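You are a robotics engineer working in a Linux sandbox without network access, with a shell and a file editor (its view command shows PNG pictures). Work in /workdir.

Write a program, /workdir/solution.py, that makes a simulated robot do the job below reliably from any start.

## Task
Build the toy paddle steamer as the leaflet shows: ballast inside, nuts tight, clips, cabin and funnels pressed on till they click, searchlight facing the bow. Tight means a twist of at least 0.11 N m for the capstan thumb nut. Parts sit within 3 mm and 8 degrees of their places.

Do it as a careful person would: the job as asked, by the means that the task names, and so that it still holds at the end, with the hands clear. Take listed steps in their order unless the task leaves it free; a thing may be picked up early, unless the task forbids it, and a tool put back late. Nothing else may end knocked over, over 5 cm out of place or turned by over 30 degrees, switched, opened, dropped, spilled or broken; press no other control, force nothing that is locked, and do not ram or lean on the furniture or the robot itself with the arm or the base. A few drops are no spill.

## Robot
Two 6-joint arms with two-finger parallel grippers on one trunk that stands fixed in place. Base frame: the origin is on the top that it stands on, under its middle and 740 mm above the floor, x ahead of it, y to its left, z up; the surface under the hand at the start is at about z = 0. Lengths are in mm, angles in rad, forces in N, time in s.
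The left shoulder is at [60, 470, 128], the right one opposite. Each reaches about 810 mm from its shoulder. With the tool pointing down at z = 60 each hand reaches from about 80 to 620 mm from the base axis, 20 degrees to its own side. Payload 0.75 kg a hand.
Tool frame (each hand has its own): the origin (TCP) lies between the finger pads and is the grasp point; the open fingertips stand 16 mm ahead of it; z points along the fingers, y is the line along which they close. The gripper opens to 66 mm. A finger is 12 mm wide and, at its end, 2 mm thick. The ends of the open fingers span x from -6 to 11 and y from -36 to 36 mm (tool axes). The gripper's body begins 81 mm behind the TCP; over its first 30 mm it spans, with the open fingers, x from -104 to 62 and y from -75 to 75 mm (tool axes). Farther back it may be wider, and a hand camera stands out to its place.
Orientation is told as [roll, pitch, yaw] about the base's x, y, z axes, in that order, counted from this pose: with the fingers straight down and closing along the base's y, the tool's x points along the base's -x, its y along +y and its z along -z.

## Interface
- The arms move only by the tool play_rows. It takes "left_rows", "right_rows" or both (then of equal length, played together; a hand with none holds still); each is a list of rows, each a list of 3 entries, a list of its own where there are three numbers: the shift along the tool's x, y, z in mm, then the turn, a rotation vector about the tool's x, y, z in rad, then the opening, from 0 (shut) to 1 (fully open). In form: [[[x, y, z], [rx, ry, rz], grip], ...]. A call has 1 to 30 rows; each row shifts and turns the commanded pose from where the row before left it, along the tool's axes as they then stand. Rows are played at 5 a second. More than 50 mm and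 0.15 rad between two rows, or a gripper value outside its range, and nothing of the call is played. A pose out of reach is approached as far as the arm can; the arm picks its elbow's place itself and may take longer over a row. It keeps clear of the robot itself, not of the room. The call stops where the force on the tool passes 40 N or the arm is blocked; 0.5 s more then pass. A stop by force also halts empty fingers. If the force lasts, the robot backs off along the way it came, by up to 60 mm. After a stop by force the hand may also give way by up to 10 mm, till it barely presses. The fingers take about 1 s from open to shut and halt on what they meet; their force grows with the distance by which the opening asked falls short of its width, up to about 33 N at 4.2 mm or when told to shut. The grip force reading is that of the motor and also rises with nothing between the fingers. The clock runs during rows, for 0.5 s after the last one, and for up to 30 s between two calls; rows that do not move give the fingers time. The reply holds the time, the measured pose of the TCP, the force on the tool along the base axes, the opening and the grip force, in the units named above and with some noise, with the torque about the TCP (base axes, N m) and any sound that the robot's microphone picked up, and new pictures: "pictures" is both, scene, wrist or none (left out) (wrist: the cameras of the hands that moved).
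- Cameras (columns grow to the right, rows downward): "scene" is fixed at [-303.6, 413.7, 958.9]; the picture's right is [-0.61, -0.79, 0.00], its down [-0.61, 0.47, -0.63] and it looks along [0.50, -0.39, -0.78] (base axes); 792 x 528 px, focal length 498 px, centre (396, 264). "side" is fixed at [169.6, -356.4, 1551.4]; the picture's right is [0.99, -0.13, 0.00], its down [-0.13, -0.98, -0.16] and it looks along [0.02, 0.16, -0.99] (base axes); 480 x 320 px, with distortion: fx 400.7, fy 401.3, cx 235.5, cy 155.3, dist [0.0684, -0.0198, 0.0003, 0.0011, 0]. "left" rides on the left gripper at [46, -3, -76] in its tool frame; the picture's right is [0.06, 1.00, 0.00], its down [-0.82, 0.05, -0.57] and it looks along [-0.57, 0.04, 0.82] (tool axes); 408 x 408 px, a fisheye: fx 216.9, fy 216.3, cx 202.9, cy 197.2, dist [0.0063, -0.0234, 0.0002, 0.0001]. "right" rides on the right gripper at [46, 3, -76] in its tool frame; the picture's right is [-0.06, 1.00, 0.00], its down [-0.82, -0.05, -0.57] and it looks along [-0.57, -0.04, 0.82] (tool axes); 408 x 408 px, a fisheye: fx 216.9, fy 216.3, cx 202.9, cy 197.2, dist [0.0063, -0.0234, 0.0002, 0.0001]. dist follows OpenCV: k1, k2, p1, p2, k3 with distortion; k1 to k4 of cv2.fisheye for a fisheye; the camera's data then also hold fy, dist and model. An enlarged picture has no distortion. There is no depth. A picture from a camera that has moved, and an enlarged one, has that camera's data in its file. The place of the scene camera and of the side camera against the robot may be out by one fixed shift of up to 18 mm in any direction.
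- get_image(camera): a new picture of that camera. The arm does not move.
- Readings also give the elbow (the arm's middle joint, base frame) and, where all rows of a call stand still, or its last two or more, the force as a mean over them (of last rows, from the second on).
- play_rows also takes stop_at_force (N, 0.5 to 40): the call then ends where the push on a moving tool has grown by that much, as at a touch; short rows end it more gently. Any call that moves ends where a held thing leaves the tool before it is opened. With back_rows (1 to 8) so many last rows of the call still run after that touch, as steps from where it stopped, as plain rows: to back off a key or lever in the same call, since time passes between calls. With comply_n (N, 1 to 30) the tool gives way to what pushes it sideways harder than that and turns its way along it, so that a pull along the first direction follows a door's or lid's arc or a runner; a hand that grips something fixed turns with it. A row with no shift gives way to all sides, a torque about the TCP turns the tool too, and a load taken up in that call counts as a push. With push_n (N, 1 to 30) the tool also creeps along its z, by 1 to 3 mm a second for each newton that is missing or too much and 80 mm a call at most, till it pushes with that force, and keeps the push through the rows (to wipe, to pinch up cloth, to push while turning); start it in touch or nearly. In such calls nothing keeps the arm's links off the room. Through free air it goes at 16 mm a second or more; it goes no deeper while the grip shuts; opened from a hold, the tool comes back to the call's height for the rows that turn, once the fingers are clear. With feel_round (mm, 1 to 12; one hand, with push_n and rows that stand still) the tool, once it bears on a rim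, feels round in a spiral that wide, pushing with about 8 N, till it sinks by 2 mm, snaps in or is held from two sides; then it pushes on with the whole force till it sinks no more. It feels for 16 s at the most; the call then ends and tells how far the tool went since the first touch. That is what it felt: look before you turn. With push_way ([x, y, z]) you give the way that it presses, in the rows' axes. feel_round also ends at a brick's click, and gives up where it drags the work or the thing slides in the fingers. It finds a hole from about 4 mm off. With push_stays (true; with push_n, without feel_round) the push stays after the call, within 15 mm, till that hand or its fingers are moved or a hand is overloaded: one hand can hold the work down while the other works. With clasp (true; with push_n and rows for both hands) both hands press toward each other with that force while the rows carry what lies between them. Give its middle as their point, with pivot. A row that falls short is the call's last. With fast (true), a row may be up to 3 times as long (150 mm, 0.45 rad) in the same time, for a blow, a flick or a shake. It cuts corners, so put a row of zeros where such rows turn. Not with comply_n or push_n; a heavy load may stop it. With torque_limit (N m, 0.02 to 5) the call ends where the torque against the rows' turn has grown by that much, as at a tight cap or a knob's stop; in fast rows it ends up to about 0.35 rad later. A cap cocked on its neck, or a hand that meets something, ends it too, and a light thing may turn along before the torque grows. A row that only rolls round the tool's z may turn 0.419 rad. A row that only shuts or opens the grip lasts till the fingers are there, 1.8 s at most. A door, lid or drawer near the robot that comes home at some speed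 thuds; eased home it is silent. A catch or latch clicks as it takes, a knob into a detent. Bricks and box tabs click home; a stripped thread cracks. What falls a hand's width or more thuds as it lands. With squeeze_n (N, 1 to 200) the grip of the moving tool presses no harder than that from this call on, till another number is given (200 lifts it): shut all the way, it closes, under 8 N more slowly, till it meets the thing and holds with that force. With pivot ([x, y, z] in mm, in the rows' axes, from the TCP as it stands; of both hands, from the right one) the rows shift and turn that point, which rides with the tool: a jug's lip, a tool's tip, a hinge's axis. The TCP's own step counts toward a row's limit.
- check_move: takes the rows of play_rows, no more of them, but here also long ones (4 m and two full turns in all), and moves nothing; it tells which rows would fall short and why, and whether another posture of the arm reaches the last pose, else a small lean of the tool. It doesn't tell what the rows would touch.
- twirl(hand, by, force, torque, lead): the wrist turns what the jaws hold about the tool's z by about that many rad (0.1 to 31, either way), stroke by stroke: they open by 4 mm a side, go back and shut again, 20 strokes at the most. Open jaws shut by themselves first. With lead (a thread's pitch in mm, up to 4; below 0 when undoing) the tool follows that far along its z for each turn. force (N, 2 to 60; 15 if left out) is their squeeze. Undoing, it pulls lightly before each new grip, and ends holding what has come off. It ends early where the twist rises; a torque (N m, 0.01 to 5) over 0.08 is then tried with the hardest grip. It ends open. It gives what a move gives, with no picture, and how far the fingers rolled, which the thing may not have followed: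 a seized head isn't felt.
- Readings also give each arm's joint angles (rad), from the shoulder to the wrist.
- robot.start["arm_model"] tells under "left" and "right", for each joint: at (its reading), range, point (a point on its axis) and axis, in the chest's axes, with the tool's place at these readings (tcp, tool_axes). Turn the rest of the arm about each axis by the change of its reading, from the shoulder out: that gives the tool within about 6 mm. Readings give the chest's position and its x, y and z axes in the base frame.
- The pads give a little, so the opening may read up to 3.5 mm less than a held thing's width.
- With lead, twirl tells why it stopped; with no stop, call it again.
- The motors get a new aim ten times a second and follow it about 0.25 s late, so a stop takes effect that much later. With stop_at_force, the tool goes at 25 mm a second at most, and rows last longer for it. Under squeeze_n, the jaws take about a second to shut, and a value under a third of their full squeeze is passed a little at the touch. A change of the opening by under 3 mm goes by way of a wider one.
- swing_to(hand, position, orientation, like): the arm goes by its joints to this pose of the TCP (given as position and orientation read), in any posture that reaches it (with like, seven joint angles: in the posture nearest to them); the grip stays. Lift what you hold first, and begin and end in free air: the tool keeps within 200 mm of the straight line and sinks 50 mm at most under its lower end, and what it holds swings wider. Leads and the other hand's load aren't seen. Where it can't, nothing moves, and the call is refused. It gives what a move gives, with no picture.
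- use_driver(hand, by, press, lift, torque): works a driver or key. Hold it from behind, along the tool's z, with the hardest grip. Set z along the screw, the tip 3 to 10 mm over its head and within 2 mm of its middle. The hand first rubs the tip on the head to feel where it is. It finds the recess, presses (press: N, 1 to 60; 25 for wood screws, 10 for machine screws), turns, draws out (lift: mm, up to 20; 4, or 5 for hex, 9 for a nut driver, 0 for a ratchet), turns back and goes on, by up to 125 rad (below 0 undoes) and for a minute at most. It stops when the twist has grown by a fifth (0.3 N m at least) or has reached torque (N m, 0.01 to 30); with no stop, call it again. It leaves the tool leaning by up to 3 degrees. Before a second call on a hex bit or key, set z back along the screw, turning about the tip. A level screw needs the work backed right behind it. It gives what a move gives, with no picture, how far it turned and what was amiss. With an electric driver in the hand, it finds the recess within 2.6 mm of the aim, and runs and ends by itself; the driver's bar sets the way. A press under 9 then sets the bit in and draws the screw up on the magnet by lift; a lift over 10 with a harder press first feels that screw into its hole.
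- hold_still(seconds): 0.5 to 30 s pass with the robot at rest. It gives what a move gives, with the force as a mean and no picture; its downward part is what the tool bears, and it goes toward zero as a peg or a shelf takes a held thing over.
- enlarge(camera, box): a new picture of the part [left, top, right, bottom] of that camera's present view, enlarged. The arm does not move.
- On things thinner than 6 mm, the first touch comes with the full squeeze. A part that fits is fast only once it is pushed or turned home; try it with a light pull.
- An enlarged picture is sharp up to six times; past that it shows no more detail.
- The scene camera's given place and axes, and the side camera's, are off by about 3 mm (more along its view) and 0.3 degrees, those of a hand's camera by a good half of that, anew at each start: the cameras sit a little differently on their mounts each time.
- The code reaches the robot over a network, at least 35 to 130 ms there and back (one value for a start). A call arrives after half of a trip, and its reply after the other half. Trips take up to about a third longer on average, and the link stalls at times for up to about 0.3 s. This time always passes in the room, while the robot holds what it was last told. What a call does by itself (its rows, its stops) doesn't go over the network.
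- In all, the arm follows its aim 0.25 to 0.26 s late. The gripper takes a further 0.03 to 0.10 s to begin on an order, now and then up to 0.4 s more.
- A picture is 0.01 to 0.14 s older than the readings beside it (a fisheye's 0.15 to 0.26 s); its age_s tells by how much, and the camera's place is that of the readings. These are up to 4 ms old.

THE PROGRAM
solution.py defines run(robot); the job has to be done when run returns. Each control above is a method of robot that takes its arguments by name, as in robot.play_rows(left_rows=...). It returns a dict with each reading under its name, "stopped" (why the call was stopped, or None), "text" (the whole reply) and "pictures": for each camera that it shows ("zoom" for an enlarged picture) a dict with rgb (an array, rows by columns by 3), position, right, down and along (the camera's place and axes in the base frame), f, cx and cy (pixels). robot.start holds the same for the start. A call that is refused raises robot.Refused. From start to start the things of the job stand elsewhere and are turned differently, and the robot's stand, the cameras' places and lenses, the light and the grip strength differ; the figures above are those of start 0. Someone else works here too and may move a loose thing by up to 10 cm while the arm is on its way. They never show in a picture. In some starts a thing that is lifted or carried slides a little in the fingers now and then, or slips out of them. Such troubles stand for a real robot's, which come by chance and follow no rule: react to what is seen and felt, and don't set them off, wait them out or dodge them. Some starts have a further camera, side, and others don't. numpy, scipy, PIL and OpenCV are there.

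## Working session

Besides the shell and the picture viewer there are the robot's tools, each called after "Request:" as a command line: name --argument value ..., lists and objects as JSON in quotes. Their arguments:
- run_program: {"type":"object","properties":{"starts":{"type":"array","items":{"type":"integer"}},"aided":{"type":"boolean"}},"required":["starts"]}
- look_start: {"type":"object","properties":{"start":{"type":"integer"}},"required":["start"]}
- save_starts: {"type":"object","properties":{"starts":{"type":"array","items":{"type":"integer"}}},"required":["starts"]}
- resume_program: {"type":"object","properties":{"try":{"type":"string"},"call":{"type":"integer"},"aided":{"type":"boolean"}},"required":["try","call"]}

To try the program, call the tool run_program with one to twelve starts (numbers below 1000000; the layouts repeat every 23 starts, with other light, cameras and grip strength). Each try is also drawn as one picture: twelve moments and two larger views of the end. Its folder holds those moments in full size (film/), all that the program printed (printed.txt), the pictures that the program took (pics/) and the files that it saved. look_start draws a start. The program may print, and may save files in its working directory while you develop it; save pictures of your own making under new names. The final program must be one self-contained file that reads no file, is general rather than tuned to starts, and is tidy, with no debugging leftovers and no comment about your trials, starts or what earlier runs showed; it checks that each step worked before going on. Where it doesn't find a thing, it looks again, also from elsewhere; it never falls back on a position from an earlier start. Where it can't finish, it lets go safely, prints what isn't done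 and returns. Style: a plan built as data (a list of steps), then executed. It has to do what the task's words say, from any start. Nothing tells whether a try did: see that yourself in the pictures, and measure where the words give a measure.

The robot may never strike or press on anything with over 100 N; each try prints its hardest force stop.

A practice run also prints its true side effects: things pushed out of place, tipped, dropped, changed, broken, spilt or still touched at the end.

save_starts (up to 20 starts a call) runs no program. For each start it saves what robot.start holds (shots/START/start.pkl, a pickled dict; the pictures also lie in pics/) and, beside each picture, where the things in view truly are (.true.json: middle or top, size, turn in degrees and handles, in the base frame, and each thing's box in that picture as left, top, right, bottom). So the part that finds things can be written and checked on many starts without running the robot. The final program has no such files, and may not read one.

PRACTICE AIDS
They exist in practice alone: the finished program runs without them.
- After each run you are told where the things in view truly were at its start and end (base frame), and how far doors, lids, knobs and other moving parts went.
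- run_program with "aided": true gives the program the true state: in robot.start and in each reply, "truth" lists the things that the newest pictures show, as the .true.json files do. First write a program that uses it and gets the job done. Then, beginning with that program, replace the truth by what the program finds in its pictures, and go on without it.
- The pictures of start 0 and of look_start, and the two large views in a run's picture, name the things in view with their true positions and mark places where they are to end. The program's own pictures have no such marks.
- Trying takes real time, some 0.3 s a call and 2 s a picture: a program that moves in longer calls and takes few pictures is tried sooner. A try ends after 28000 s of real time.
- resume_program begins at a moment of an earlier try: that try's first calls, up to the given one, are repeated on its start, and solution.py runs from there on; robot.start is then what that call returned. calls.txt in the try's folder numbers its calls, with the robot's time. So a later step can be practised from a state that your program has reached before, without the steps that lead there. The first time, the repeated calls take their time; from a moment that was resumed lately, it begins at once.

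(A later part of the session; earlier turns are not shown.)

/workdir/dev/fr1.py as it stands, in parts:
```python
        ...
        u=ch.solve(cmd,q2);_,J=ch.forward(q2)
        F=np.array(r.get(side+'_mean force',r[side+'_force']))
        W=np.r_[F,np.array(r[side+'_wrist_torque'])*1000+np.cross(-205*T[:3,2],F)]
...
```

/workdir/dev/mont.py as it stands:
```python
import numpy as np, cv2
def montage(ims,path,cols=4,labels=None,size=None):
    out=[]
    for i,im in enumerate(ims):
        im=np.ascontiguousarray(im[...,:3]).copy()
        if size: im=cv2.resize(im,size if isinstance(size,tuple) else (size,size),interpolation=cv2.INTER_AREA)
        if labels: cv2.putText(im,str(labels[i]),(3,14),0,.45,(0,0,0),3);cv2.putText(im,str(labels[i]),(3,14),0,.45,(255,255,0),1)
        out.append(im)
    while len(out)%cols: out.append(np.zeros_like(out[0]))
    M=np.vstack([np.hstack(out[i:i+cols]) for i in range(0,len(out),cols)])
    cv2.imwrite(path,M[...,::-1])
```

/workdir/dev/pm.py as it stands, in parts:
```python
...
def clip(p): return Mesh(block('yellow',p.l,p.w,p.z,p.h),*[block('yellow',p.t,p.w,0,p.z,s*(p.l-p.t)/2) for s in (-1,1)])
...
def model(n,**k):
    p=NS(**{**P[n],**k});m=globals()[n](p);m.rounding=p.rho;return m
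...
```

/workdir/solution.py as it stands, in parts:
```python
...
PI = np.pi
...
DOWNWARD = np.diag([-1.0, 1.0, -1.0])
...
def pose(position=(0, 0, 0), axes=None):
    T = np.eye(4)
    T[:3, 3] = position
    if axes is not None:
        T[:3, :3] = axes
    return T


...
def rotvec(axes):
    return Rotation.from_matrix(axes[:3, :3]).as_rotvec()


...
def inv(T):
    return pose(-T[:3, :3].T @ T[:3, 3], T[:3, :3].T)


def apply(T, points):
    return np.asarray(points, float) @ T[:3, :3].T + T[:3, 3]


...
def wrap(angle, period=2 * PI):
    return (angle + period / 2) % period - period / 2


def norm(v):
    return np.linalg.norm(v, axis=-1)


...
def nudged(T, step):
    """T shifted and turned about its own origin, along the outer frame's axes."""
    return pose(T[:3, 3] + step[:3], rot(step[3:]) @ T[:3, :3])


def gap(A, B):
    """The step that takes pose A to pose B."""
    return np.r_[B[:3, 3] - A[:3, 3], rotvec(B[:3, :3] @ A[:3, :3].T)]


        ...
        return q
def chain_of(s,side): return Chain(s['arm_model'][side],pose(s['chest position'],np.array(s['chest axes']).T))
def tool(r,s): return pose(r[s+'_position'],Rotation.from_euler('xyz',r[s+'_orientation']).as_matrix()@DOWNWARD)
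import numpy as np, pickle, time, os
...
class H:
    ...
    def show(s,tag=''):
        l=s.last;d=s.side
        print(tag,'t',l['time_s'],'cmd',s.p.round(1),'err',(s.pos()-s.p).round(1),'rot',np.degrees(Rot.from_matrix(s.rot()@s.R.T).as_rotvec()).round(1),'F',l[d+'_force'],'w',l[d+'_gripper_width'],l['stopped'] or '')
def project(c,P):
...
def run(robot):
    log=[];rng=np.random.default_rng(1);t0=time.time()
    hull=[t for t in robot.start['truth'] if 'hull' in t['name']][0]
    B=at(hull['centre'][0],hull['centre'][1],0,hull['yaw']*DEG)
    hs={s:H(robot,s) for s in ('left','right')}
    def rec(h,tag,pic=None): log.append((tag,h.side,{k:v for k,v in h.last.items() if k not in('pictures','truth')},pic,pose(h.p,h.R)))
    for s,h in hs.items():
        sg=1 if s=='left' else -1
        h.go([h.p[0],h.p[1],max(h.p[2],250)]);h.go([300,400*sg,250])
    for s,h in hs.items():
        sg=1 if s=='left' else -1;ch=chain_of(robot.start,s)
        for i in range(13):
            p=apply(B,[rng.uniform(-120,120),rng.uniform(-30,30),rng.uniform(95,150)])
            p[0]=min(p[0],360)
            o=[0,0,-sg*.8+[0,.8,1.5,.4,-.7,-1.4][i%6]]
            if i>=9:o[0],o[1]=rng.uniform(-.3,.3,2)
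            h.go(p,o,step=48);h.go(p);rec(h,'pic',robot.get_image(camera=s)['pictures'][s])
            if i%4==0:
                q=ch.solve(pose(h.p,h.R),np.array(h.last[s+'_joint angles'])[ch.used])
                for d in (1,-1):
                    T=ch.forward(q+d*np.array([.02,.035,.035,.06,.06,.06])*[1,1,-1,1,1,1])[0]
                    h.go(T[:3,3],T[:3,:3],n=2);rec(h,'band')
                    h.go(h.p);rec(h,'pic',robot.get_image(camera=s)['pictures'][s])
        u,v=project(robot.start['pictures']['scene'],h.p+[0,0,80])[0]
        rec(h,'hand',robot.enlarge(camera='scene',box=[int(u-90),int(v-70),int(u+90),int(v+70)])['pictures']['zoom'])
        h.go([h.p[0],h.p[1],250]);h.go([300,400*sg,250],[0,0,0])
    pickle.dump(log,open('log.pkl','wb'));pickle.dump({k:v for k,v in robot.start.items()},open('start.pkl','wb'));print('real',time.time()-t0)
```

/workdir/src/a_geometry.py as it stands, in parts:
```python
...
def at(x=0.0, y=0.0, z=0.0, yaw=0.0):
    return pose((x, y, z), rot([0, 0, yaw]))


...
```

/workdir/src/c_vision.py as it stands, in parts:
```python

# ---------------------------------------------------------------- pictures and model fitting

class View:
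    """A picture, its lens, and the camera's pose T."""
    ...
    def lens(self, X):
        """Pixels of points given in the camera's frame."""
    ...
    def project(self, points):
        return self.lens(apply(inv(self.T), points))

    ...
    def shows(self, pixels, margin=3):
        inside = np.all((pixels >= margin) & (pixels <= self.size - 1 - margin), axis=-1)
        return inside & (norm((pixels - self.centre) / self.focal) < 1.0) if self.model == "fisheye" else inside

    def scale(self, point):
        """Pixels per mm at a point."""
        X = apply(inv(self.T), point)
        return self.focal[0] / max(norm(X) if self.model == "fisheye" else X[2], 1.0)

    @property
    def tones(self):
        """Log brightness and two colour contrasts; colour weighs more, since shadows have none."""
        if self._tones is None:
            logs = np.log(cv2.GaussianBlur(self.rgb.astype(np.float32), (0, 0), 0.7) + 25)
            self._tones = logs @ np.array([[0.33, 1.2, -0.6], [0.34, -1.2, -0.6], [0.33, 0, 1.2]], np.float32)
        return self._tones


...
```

```bash
cd /workdir
cat > src/d_arm.py <<'E'


# ---------------------------------------------------------------- arms

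STIFFNESS = np.array([43.0, 80.0, 80.0, 10.0, 30.0, 8.0]) * 1000   # N mm per rad, joint by joint
SLACK = np.array([3.0, 21.0, 12.0, 5.0, 7.0, 6.0]) / 1000          # half of each joint's friction band, rad
FULL_OPENING = 66.0


class Trouble(Exception):
    """A step cannot go on as planned."""


class Lost(Trouble):
    """The part has left the fingers."""


def turned(axis, angles):
    c, s = np.cos(angles), np.sin(angles)
    R = np.zeros(np.shape(angles) + (3, 3))
    i, j = (axis + 1) % 3, (axis + 2) % 3
    R[..., axis, axis], R[..., i, i], R[..., j, j], R[..., j, i], R[..., i, j] = 1, c, c, s, -s
    return R


class Chain:
    """Base turn, two links and a roll-pitch-roll wrist. All joints at zero point straight up."""

    def __init__(self, model, chest, tool):
        used = [i for i, axis in enumerate(model["axis"]) if norm(np.array(axis)) > 0.5]
        points = apply(chest, np.array(model["point"])[used])
        self.shoulder = points[1]
        self.upper, self.fore = norm(points[2] - points[1]), norm(points[4] - points[2])
        self.hand = norm(apply(chest, model["tcp"]) - points[4])
        rest = np.array(model["at"])[used]
        q = self.solve(tool)
        signs = np.sign(np.sum(self.jacobian(q)[3:].T * np.array(model["axis"])[used], axis=1))
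        q[5] += wrap(signs[5] * rest[5] - q[5], PI) - (signs[5] * rest[5] - q[5]) * 0
        q = self.solve(tool, signs * rest)
        limits = q[:, None] + signs[:, None] * (np.array(model["range"])[used] - rest[:, None])
        self.low, self.high = limits.min(axis=1), limits.max(axis=1)
        self.joints = lambda readings: q + signs * (np.array(readings)[used] - rest)

    def frames(self, q):
        """Each joint's axes after its turn, and the elbow, wrist and tool points."""
        axes = [turned(2, q[..., 0])]
        for i, axis in enumerate((1, 1, 2, 1, 2), 1):
            axes.append(axes[-1] @ turned(axis, q[..., i]))
        elbow = self.shoulder + self.upper * axes[1][..., 2]
        wrist = elbow + self.fore * axes[2][..., 2]
        return axes, elbow, wrist, wrist + self.hand * axes[5][..., 2]

    def forward(self, q):
        axes, _, _, tip = self.frames(q)
        T = np.zeros(q.shape[:-1] + (4, 4))
        T[..., :3, :3], T[..., :3, 3], T[..., 3, 3] = axes[5], tip, 1
        return T

    def jacobian(self, q, point=None):
        axes, elbow, wrist, tip = self.frames(q)
        spins = np.array([R[:, k] for R, k in zip(axes, (2, 1, 1, 2, 1, 2))])
        pivots = np.array([self.shoulder, self.shoulder, elbow, wrist, wrist, wrist])
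        return np.c_[np.cross(spins, (tip if point is None else point) - pivots), spins].T

    def solve(self, T, near=None):
        """Joint angles for tool poses, elbow up; not a number where they are out of reach."""
        w = T[..., :3, 3] - self.hand * T[..., :3, 2] - self.shoulder
        cosine = (np.sum(w ** 2, axis=-1) - self.upper ** 2 - self.fore ** 2) / (2 * self.upper * self.fore)
        bend = np.where(np.abs(cosine) < 1, np.arccos(np.clip(cosine, -1, 1)), np.nan)
        turn = np.arctan2(w[..., 1], w[..., 0])
        lean = (np.arctan2(np.hypot(w[..., 0], w[..., 1]), w[..., 2])
                - np.arctan2(self.fore * np.sin(bend), self.upper + self.fore * cosine))
        R = np.swapaxes(turned(2, turn) @ turned(1, lean + bend), -1, -2) @ T[..., :3, :3]
        q = np.stack([turn, lean, bend, np.arctan2(R[..., 1, 2], R[..., 0, 2]),
                      np.arccos(np.clip(R[..., 2, 2], -1, 1)), np.arctan2(R[..., 2, 1], -R[..., 2, 0])], axis=-1)
        return q if near is None else near + wrap(q - near)

    def room(self, q):
        """How far the joints are from their limits and from stretched postures, in rad; below 0 if beyond."""
        room = np.minimum(q - np.maximum(self.low, [-9, -9, 0.2, -1.6, 0.2, -9]),
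                          np.minimum(self.high, [9, 9, 9, 1.6, 9, 9]) - q).min(axis=-1)
        return np.nan_to_num(room, nan=-1.0)


def between(A, B, count):
    """Poses along the straight way from A to B, without A."""
    step = gap(A, B)
    return np.array([nudged(A, step * k / count) for k in range(1, count + 1)])


class Arm:
    """One arm. Poses and joint angles are the true ones as far as the offsets are known."""

    def __init__(self, robot, side):
        self.robot, self.side, start = robot, side, robot.start
        chest = pose(start["chest position"], np.array(start["chest axes"]).T)
        self.chain = Chain(start["arm_model"][side], chest, self.told_pose(start))
        self.lens = View(start["pictures"][side])
        self.told_mount = inv(self.told_pose(start)) @ self.lens.T
        self.mount = self.told_mount.copy()
        self.offsets = np.zeros(6)
        self.opening, self.heard = 1.0, ""
        self.read(start)
        self.forget_aim()

    def told_pose(self, reply):
        axes = Rotation.from_euler("xyz", reply[self.side + "_orientation"]).as_matrix() @ DOWNWARD
        return pose(reply[self.side + "_position"], axes)

    def read(self, reply):
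        angles = self.chain.joints(reply[self.side + "_joint angles"])
        solved = self.chain.solve(self.told_pose(reply), angles)
        self.told = solved if np.all(np.abs(solved - angles) < 0.05) else angles
        self.width = reply[self.side + "_gripper_width"]
        self.force = np.array(reply.get(self.side + "_mean force", reply[self.side + "_force"]))
        self.reply = reply
        self.heard += reply.get("text", "")

    @property
    def q(self):
        return self.told + self.offsets

    @property
    def tool(self):
        return self.chain.forward(self.q)

    def wound_up(self):
        """How far the motors' aim lies beyond the first three joints, from the force they report."""
        wrist = self.chain.frames(self.told)[2]
        return -self.chain.jacobian(self.told, wrist)[:3].T @ self.force / STIFFNESS

    def forget_aim(self):
        """After a stop the motors' aim is no longer the one sent: reckon it anew."""
        self.aim = self.told + self.wound_up()
        self.edges = np.array([-SLACK, SLACK])
        self.heading = np.zeros(6)

    def send(self, aims, rest=1, **options):
        """Play the motors' aims, one a row where the row limits allow it. Returns why it stopped, if it did."""
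        rows, before = [], self.chain.forward(self.aim)
        for T in self.chain.forward(np.array(aims)):
            step = gap(before, T)
            count = int(max(norm(step[:3]) / 49, norm(step[3:]) / 0.147)) + 1
            for after in between(before, T, count):
                row = inv(before) @ after
                rows.append([row[:3, 3].tolist(), rotvec(row).tolist(), self.opening])
                before = after
        rows += [[[0, 0, 0], [0, 0, 0], self.opening]] * rest
        self.aim = np.array(aims[-1])
        for first in range(0, len(rows), 30):
            self.read(self.robot.play_rows(**{self.side + "_rows": rows[first:first + 30]}, **options))
            if self.reply["stopped"]:
                self.forget_aim()
                return self.reply["stopped"]
        if np.any(np.abs(self.aim - self.told - self.wound_up()) > 0.15):
            self.forget_aim()
        return None

    def follow(self, path, rest=1, free=True):
        """Go along joint angles, always aiming past them by the friction that is in the way."""
        path, start = np.array(path) - self.offsets, self.told
        heading, lead, aims, turns = self.heading, self.aim - self.told, [], np.zeros(6, bool)
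        moving = np.zeros(6, bool)
        for before, after in zip([start, *path], path):
            ahead = (after if len(path) > 12 else path[-1]) - before
            now = np.abs(ahead) > 0.0003
            turns = np.where(now, np.sign(ahead) != heading, turns) | (turns & (len(path) <= 12))
            heading = np.where(now, np.sign(ahead), heading)
            lead = np.where(now, np.where(heading > 0, self.edges[1], self.edges[0]), lead)
            moving |= now
            if not aims and turns.any():
                aims.append(start + lead)
            aims.append(after + lead)
        self.heading = heading
        stopped = self.send(aims, rest)
        if free and not stopped and self.heading.any():
            self.learn_friction(moving, turns & (np.abs(path[-1] - start) < 0.06))
        return stopped

    def learn_friction(self, moved, turned_back):
        """A joint that has just moved rests at one edge of its friction band."""
        for j in np.flatnonzero(moved):
            this = int(self.heading[j] > 0)
            change = self.aim[j] - self.told[j] - self.edges[this, j]
            width = self.edges[1, j] - self.edges[0, j] + self.heading[j] * change * turned_back[j]
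            self.edges[this, j] += change
            self.edges[1 - this, j] = self.edges[this, j] - self.heading[j] * np.clip(width, 0.6 * SLACK[j], 3 * SLACK[j])

    def line(self, T, speed=150.0, rest=2, free=True):
        step = gap(self.tool, T)
        count = int(max(norm(step[:3]), 300 * norm(step[3:])) / (0.2 * speed)) + 1
        path = self.chain.solve(between(self.tool, T, count), self.q)
        if self.chain.room(path[-1]) < -0.1 or np.isnan(path).any():
            raise Trouble("a pose is out of reach")
        return self.follow(path, rest, free)

    def settle(self, T, within=0.4, speed=60.0, tries=5):
        """Bring the tool to a pose, correcting until the readings agree."""
        for _ in range(tries):
            self.line(T, speed, rest=3)
            miss = gap(self.tool, T)
            self.misses.append(miss)  # dev
            if max(norm(miss[:2]), abs(miss[2]) / 2, 60 * norm(miss[3:])) < within:
                break

    def grip(self, width, **options):
        self.opening = float(np.clip(width / FULL_OPENING, 0, 1))
        self.send([self.aim], **options)

    def camera(self, q=None):
        return self.chain.forward(self.q if q is None else q) @ self.mount

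    def placed(self, picture):
        view = View(picture)
        view.told = self.chain.solve(view.T @ inv(self.told_mount), self.told)
        view.T = self.camera(view.told + self.offsets)
        return view

    def look(self, points=None, margin=6.0):
        """A picture of the hand's camera: the whole of it, or enlarged round some points."""
        if points is None:
            return self.placed(self.robot.get_image(camera=self.side)["pictures"][self.side])
        self.lens.T = self.camera()
        box = self.lens.box(points, margin)
        return self.placed(self.robot.enlarge(camera=self.side, box=box)["pictures"]["zoom"])
E
python3 - <<'E'
import re
s=open('/workdir/src/d_arm.py').read()
s=s.replace('''        q = self.solve(tool)
        signs = np.sign(np.sum(self.jacobian(q)[3:].T * np.array(model["axis"])[used], axis=1))
        q[5] += wrap(signs[5] * rest[5] - q[5], PI) - (signs[5] * rest[5] - q[5]) * 0
        q = self.solve(tool, signs * rest)
''','''        signs = np.sign(np.sum(self.jacobian(self.solve(tool))[3:].T * np.array(model["axis"])[used], axis=1))
        q = self.solve(tool, signs * rest)
''')
open('/workdir/src/d_arm.py','w').write(s)
s=open('/workdir/src/c_vision.py').read()
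s=s.replace('''    @property
    def tones(self):''','''    def box(self, points, margin):
        """The part of this picture to enlarge so as to see some points, with a margin in mm."""
        pixels = self.project(points)
        low, high = pixels.min(axis=0), pixels.max(axis=0)
        share = np.max((high - low + 2 * margin * self.scale(np.mean(points, axis=0))) / self.size)
        half = np.clip(share, 1 / 6, 1) * self.size / 2
        middle = np.clip((low + high) / 2, half, self.size - half)
        return [int(round(v)) for v in np.r_[middle - half, middle + half]]

    @property
    def tones(self):''')
open('/workdir/src/c_vision.py','w').write(s)
E
cat > dev/build.py <<'E'
import sys,glob,re
# usage: build.py final | build.py [extra dev files...]
final=sys.argv[1:]==['final']
s=''.join(open(f).read() for f in sorted(glob.glob('/workdir/src/*.py')))
if final: s=''.join(l for l in s.splitlines(True) if not l.rstrip().endswith('# dev'))
else: s+=''.join('\n\n'+open(f).read() for f in sys.argv[1:])
compile(s,'solution.py','exec');open('/workdir/solution.py','w').write(s);print(len(s.splitlines()),'lines')
E
cat > /tmp/t.py <<'E'
exec(open('dev/lib.py').read())
class R: pass
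for k in (0,7):
    r=R();r.start=pickle.load(open(f'shots/{k}/start.pkl','rb'))
    for side in('left','right'):
        a=Arm(r,side);c=a.chain
        print(side,c.shoulder,c.upper,c.fore,c.hand,'q',a.q,r.start[side+'_joint angles'],'\n',c.low,c.high,gap(a.tool,a.told_pose(r.start)),a.mount[:3,3],a.wound_up()*1000)
for k in range(20):
    s=pickle.load(open(f'shots/{k}/start.pkl','rb'));p=s['pictures']['scene']
    print(k,p['position'],p['along'],p['f'],p.get('model'),list(s['pictures']),s['left_position'],s['right_position'],s['left_orientation'][2],s['right_orientation'][2])
E
python3 /tmp/t.py
```

```text
left [ 59.99 469.99 127.9 ] 305.8955868883904 300.08414400134444 199.80965942655126 q [-0.    0.14  1.24  0.    1.76 -0.  ] [0.002, -0.051, 0.0, 1.438, -0.002, 1.765, 0.002] 
 [-3.05 -1.62 -0.16 -3.05 -1.83 -3.05] [3.05 1.42 2.91 3.05 2.2  3.05] [ 0.  0.  0. -0.  0.  0.] [ 45.88  -3.05 -75.3 ] [-4.74 -1.81  0.02  0.    0.    0.  ]
right [  59.81 -470.01  127.9 ] 305.93818005937936 300.0036057649041 199.71161708870522 q [ 0.21  0.07  1.31 -0.    1.77  0.2 ] [0.206, -0.127, 0.0, 1.508, -0.002, 1.772, 0.202] 
 [-3.05 -1.62 -0.16 -3.05 -1.83 -3.05] [3.05 1.42 2.91 3.05 2.2  3.05] [-0.  0.  0.  0. -0.  0.] [ 46.98   3.09 -75.59] [-0.99  1.25  2.34  0.    0.    0.  ]
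left [ 60.09 469.99 128.  ] 305.9196300647979 300.0630826530715 199.81091061344574 q [0.   0.13 1.54 0.   1.49 0.  ] [-0.002, -0.07, 0.0, 1.733, -0.003, 1.489, -0.005] 
 [-3.05 -1.62 -0.16 -3.05 -1.83 -3.06] [3.05 1.42 2.91 3.06 2.2  3.05] [-0.  0.  0. -0.  0.  0.] [ 46.32  -3.13 -75.41] [ 1.57 -3.14 -1.76  0.    0.    0.  ]
right [  59.91 -470.01  128.  ] 305.9302698779766 299.9698373420508 199.70926368135258 q [ 0.5  -0.09  1.37  0.    1.86  0.5 ] [0.504, -0.283, 0.0, 1.567, 0.003, 1.866, 0.501] 
 [-3.05 -1.62 -0.16 -3.06 -1.83 -3.05] [3.06 1.42 2.91 3.05 2.2  3.06] [ 0.  0.  0.  0.  0. -0.] [ 45.9    2.74 -75.84] [1.41 1.25 2.29 0.   0.   0.  ]
0 [-303.6  413.7  958.9] [ 0.5  -0.39 -0.78] 498.1 None ['scene', 'right', 'left', 'side'] [397.3, 469.8, 286.0] [367.1, -406.5, 290.1] 0.0 0.002
1 [-138.4  622.6  865.5] [ 0.48 -0.55 -0.68] 611.3 None ['scene', 'right', 'left', 'side'] [351.3, 44.6, 223.0] [379.8, -295.1, 225.2] 0.0 0.002
2 [ -59.8   32.8 1093.4] [ 0.37 -0.01 -0.93] 602.5 None ['scene', 'right', 'left', 'side'] [289.9, 5.4, 223.7] [402.7, -332.6, 255.7] 0.0 0.002
3 [-333.4  595.4  784.5] [ 0.52 -0.53 -0.67] 638.1 None ['scene', 'right', 'left', 'side'] [290.2, 7.1, 222.6] [295.5, -296.5, 310.2] -0.002 0.002
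4 [-124.1  483.1  917.6] [ 0.3  -0.47 -0.83] 565.0 None ['scene', 'right', 'left', 'side'] [396.3, 469.3, 243.4] [329.5, -357.2, 247.4] 0.0 0.002
5 [-133.1  462.5  885.5] [ 0.41 -0.48 -0.78] 519.0 None ['scene', 'right', 'left', 'side'] [395.8, 469.5, 204.5] [328.7, -364.2, 316.7] -0.007 -0.002
6 [-107.8  477.6 1010.9] [ 0.3  -0.51 -0.8 ] 611.0 None ['scene', 'right', 'left', 'side'] [395.7, 469.4, 204.8] [348.8, -433.5, 318.9] 0.0 0.0
7 [ -20.9   83.5 1206. ] [ 0.22 -0.03 -0.98] 661.1 None ['scene', 'right', 'left', 'side'] [395.0, 471.2, 204.3] [287.2, -343.9, 317.3] -0.003 0.002
8 [   8.2  148.2 1152.2] [ 0.24 -0.13 -0.96] 570.2 None ['scene', 'right', 'left', 'side'] [395.6, 470.5, 204.1] [264.7, -397.4, 347.4] 0.0 0.002
9 [-148.   260.  1522.1] [ 0.27 -0.08 -0.96] 725.3 None ['scene', 'right', 'left', 'side'] [333.1, 119.7, 224.7] [310.0, -171.4, 279.3] -0.003 0.0
10 [-114.7  547.   950.4] [ 0.31 -0.47 -0.83] 537.7 None ['scene', 'right', 'left', 'side'] [396.4, 470.4, 269.0] [338.7, -301.0, 272.6] -0.002 0.0
11 [-239.8  500.1  813. ] [ 0.49 -0.51 -0.71] 577.9 None ['scene', 'right', 'left', 'side'] [395.6, 470.6, 204.3] [254.0, -371.1, 327.7] -0.001 0.0
12 [ 464.7  226.  1525.7] [-0.17 -0.12 -0.98] 707.0 None ['scene', 'right', 'left', 'side'] [289.9, 12.6, 223.7] [286.3, -208.1, 313.0] -0.002 0.002
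13 [  23.4  298.3 1112.1] [ 0.23 -0.2  -0.95] 564.2 None ['scene', 'right', 'left', 'side'] [340.7, 99.8, 225.0] [282.7, -213.8, 302.5] 0.0 0.0
14 [-275.4  442.   970.7] [ 0.45 -0.5  -0.74] 725.3 None ['scene', 'right', 'left', 'side'] [396.0, 469.5, 205.1] [353.2, -468.9, 307.8] -0.002 0.0
15 [ -90.4  534.1 1007.8] [ 0.3  -0.4  -0.87] 630.6 None ['scene', 'right', 'left', 'side'] [284.6, 56.1, 265.9] [312.5, -167.6, 282.4] -0.002 0.002
16 [-361.2  673.4  768.8] [ 0.59 -0.54 -0.6 ] 725.3 None ['scene', 'right', 'left', 'side'] [396.9, 470.9, 296.1] [359.2, -334.5, 300.0] 0.002 0.002
17 [-207.9  561.3  952.4] [ 0.45 -0.48 -0.75] 578.8 None ['scene', 'right', 'left', 'side'] [289.6, 20.5, 224.5] [349.5, -396.2, 263.5] -0.002 0.002
18 [ -96.8  152.  1214.6] [ 0.32 -0.05 -0.95] 725.3 None ['scene', 'right', 'left', 'side'] [350.7, 52.5, 223.5] [291.6, -201.5, 299.7] -0.002 0.002
19 [  43.6  -90.  1189.1] [ 0.23  0.05 -0.97] 531.8 None ['scene', 'right', 'left', 'side'] [396.9, 469.4, 276.5] [352.3, -461.0, 281.0] 0.002 0.0
```

```bash
cd /workdir && cat > dev/run7.py <<'E'
import pickle,time
def run(robot):
    arms={s:Arm(robot,s) for s in('left','right')};log=dict(start={k:v for k,v in robot.start.items()},tiles=[],fingers=[],settle=[])
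    for s,a in arms.items():
        a.misses=[]
        q=a.chain.solve(pose((300,500 if s=='left' else -500,280),DOWNWARD));a.follow(np.linspace(a.q,q,14)[1:])
    v=View(robot.start['pictures']['scene'])
    g=np.stack(np.meshgrid(np.arange(0,660,20),np.arange(-680,681,20),[0,60]),-1).reshape(-1,3);px=v.project(g);px=px[v.shows(px,0)]
    t0=time.time()
    for i,j in np.unique((px//[198,132]).astype(int),axis=0):
        r=robot.enlarge(camera='scene',box=[int(i*198),int(j*132),int(i*198+198),int(j*132+132)]);log['tiles'].append((i,j,r['pictures']['zoom'],r.get('truth')))
    print(len(log['tiles']),'tiles',time.time()-t0)
    log['rest']={s:a.q for s,a in arms.items()}
    for s,a in arms.items():
        for w in (66,30,0):
            a.grip(w);a.send([a.aim],rest=2)
            for box in ([0,0,408,408],[102,110,306,314]) if w!=30 else ([136,120,272,256],):
                p=robot.get_image(camera=s)['pictures'][s] if box[0]==0 else robot.enlarge(camera=s,box=box)['pictures']['zoom']
                log['fingers'].append((s,a.width,a.told_pose(a.reply),a.told_mount,p))
        a.grip(66)
    rng=np.random.default_rng(int(abs(robot.start['left_position'][0])*10))
    for s,a in arms.items():
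        sg=1 if s=='left' else -1
        for k in range(2):
            T=at(rng.uniform(230,330),sg*rng.uniform(-20,300),170,rng.uniform(-2,2)-sg*.8)@pose(axes=DOWNWARD)
            a.follow(np.linspace(a.q,a.chain.solve(T),14)[1:])
            for step in range(5):
                T=nudged(T,np.r_[rng.normal(0,1,2)*[3,3,1,1,.5][step],[-20,-10,0,-3,-2][step],rng.normal(0,.005,3)*(step<2)])
                a.misses=[];a.settle(T,.25,tries=6,speed=40);log['settle'].append((s,step,np.array(a.misses),a.edges.copy()))
        a.follow(np.linspace(a.q,log['rest'][s],14)[1:])
    pickle.dump(log,open('log.pkl','wb'))
    print('calls',[len(x[2]) for x in log['settle']])
E
python3 dev/build.py dev/run7.py
```

```text
656 lines
```

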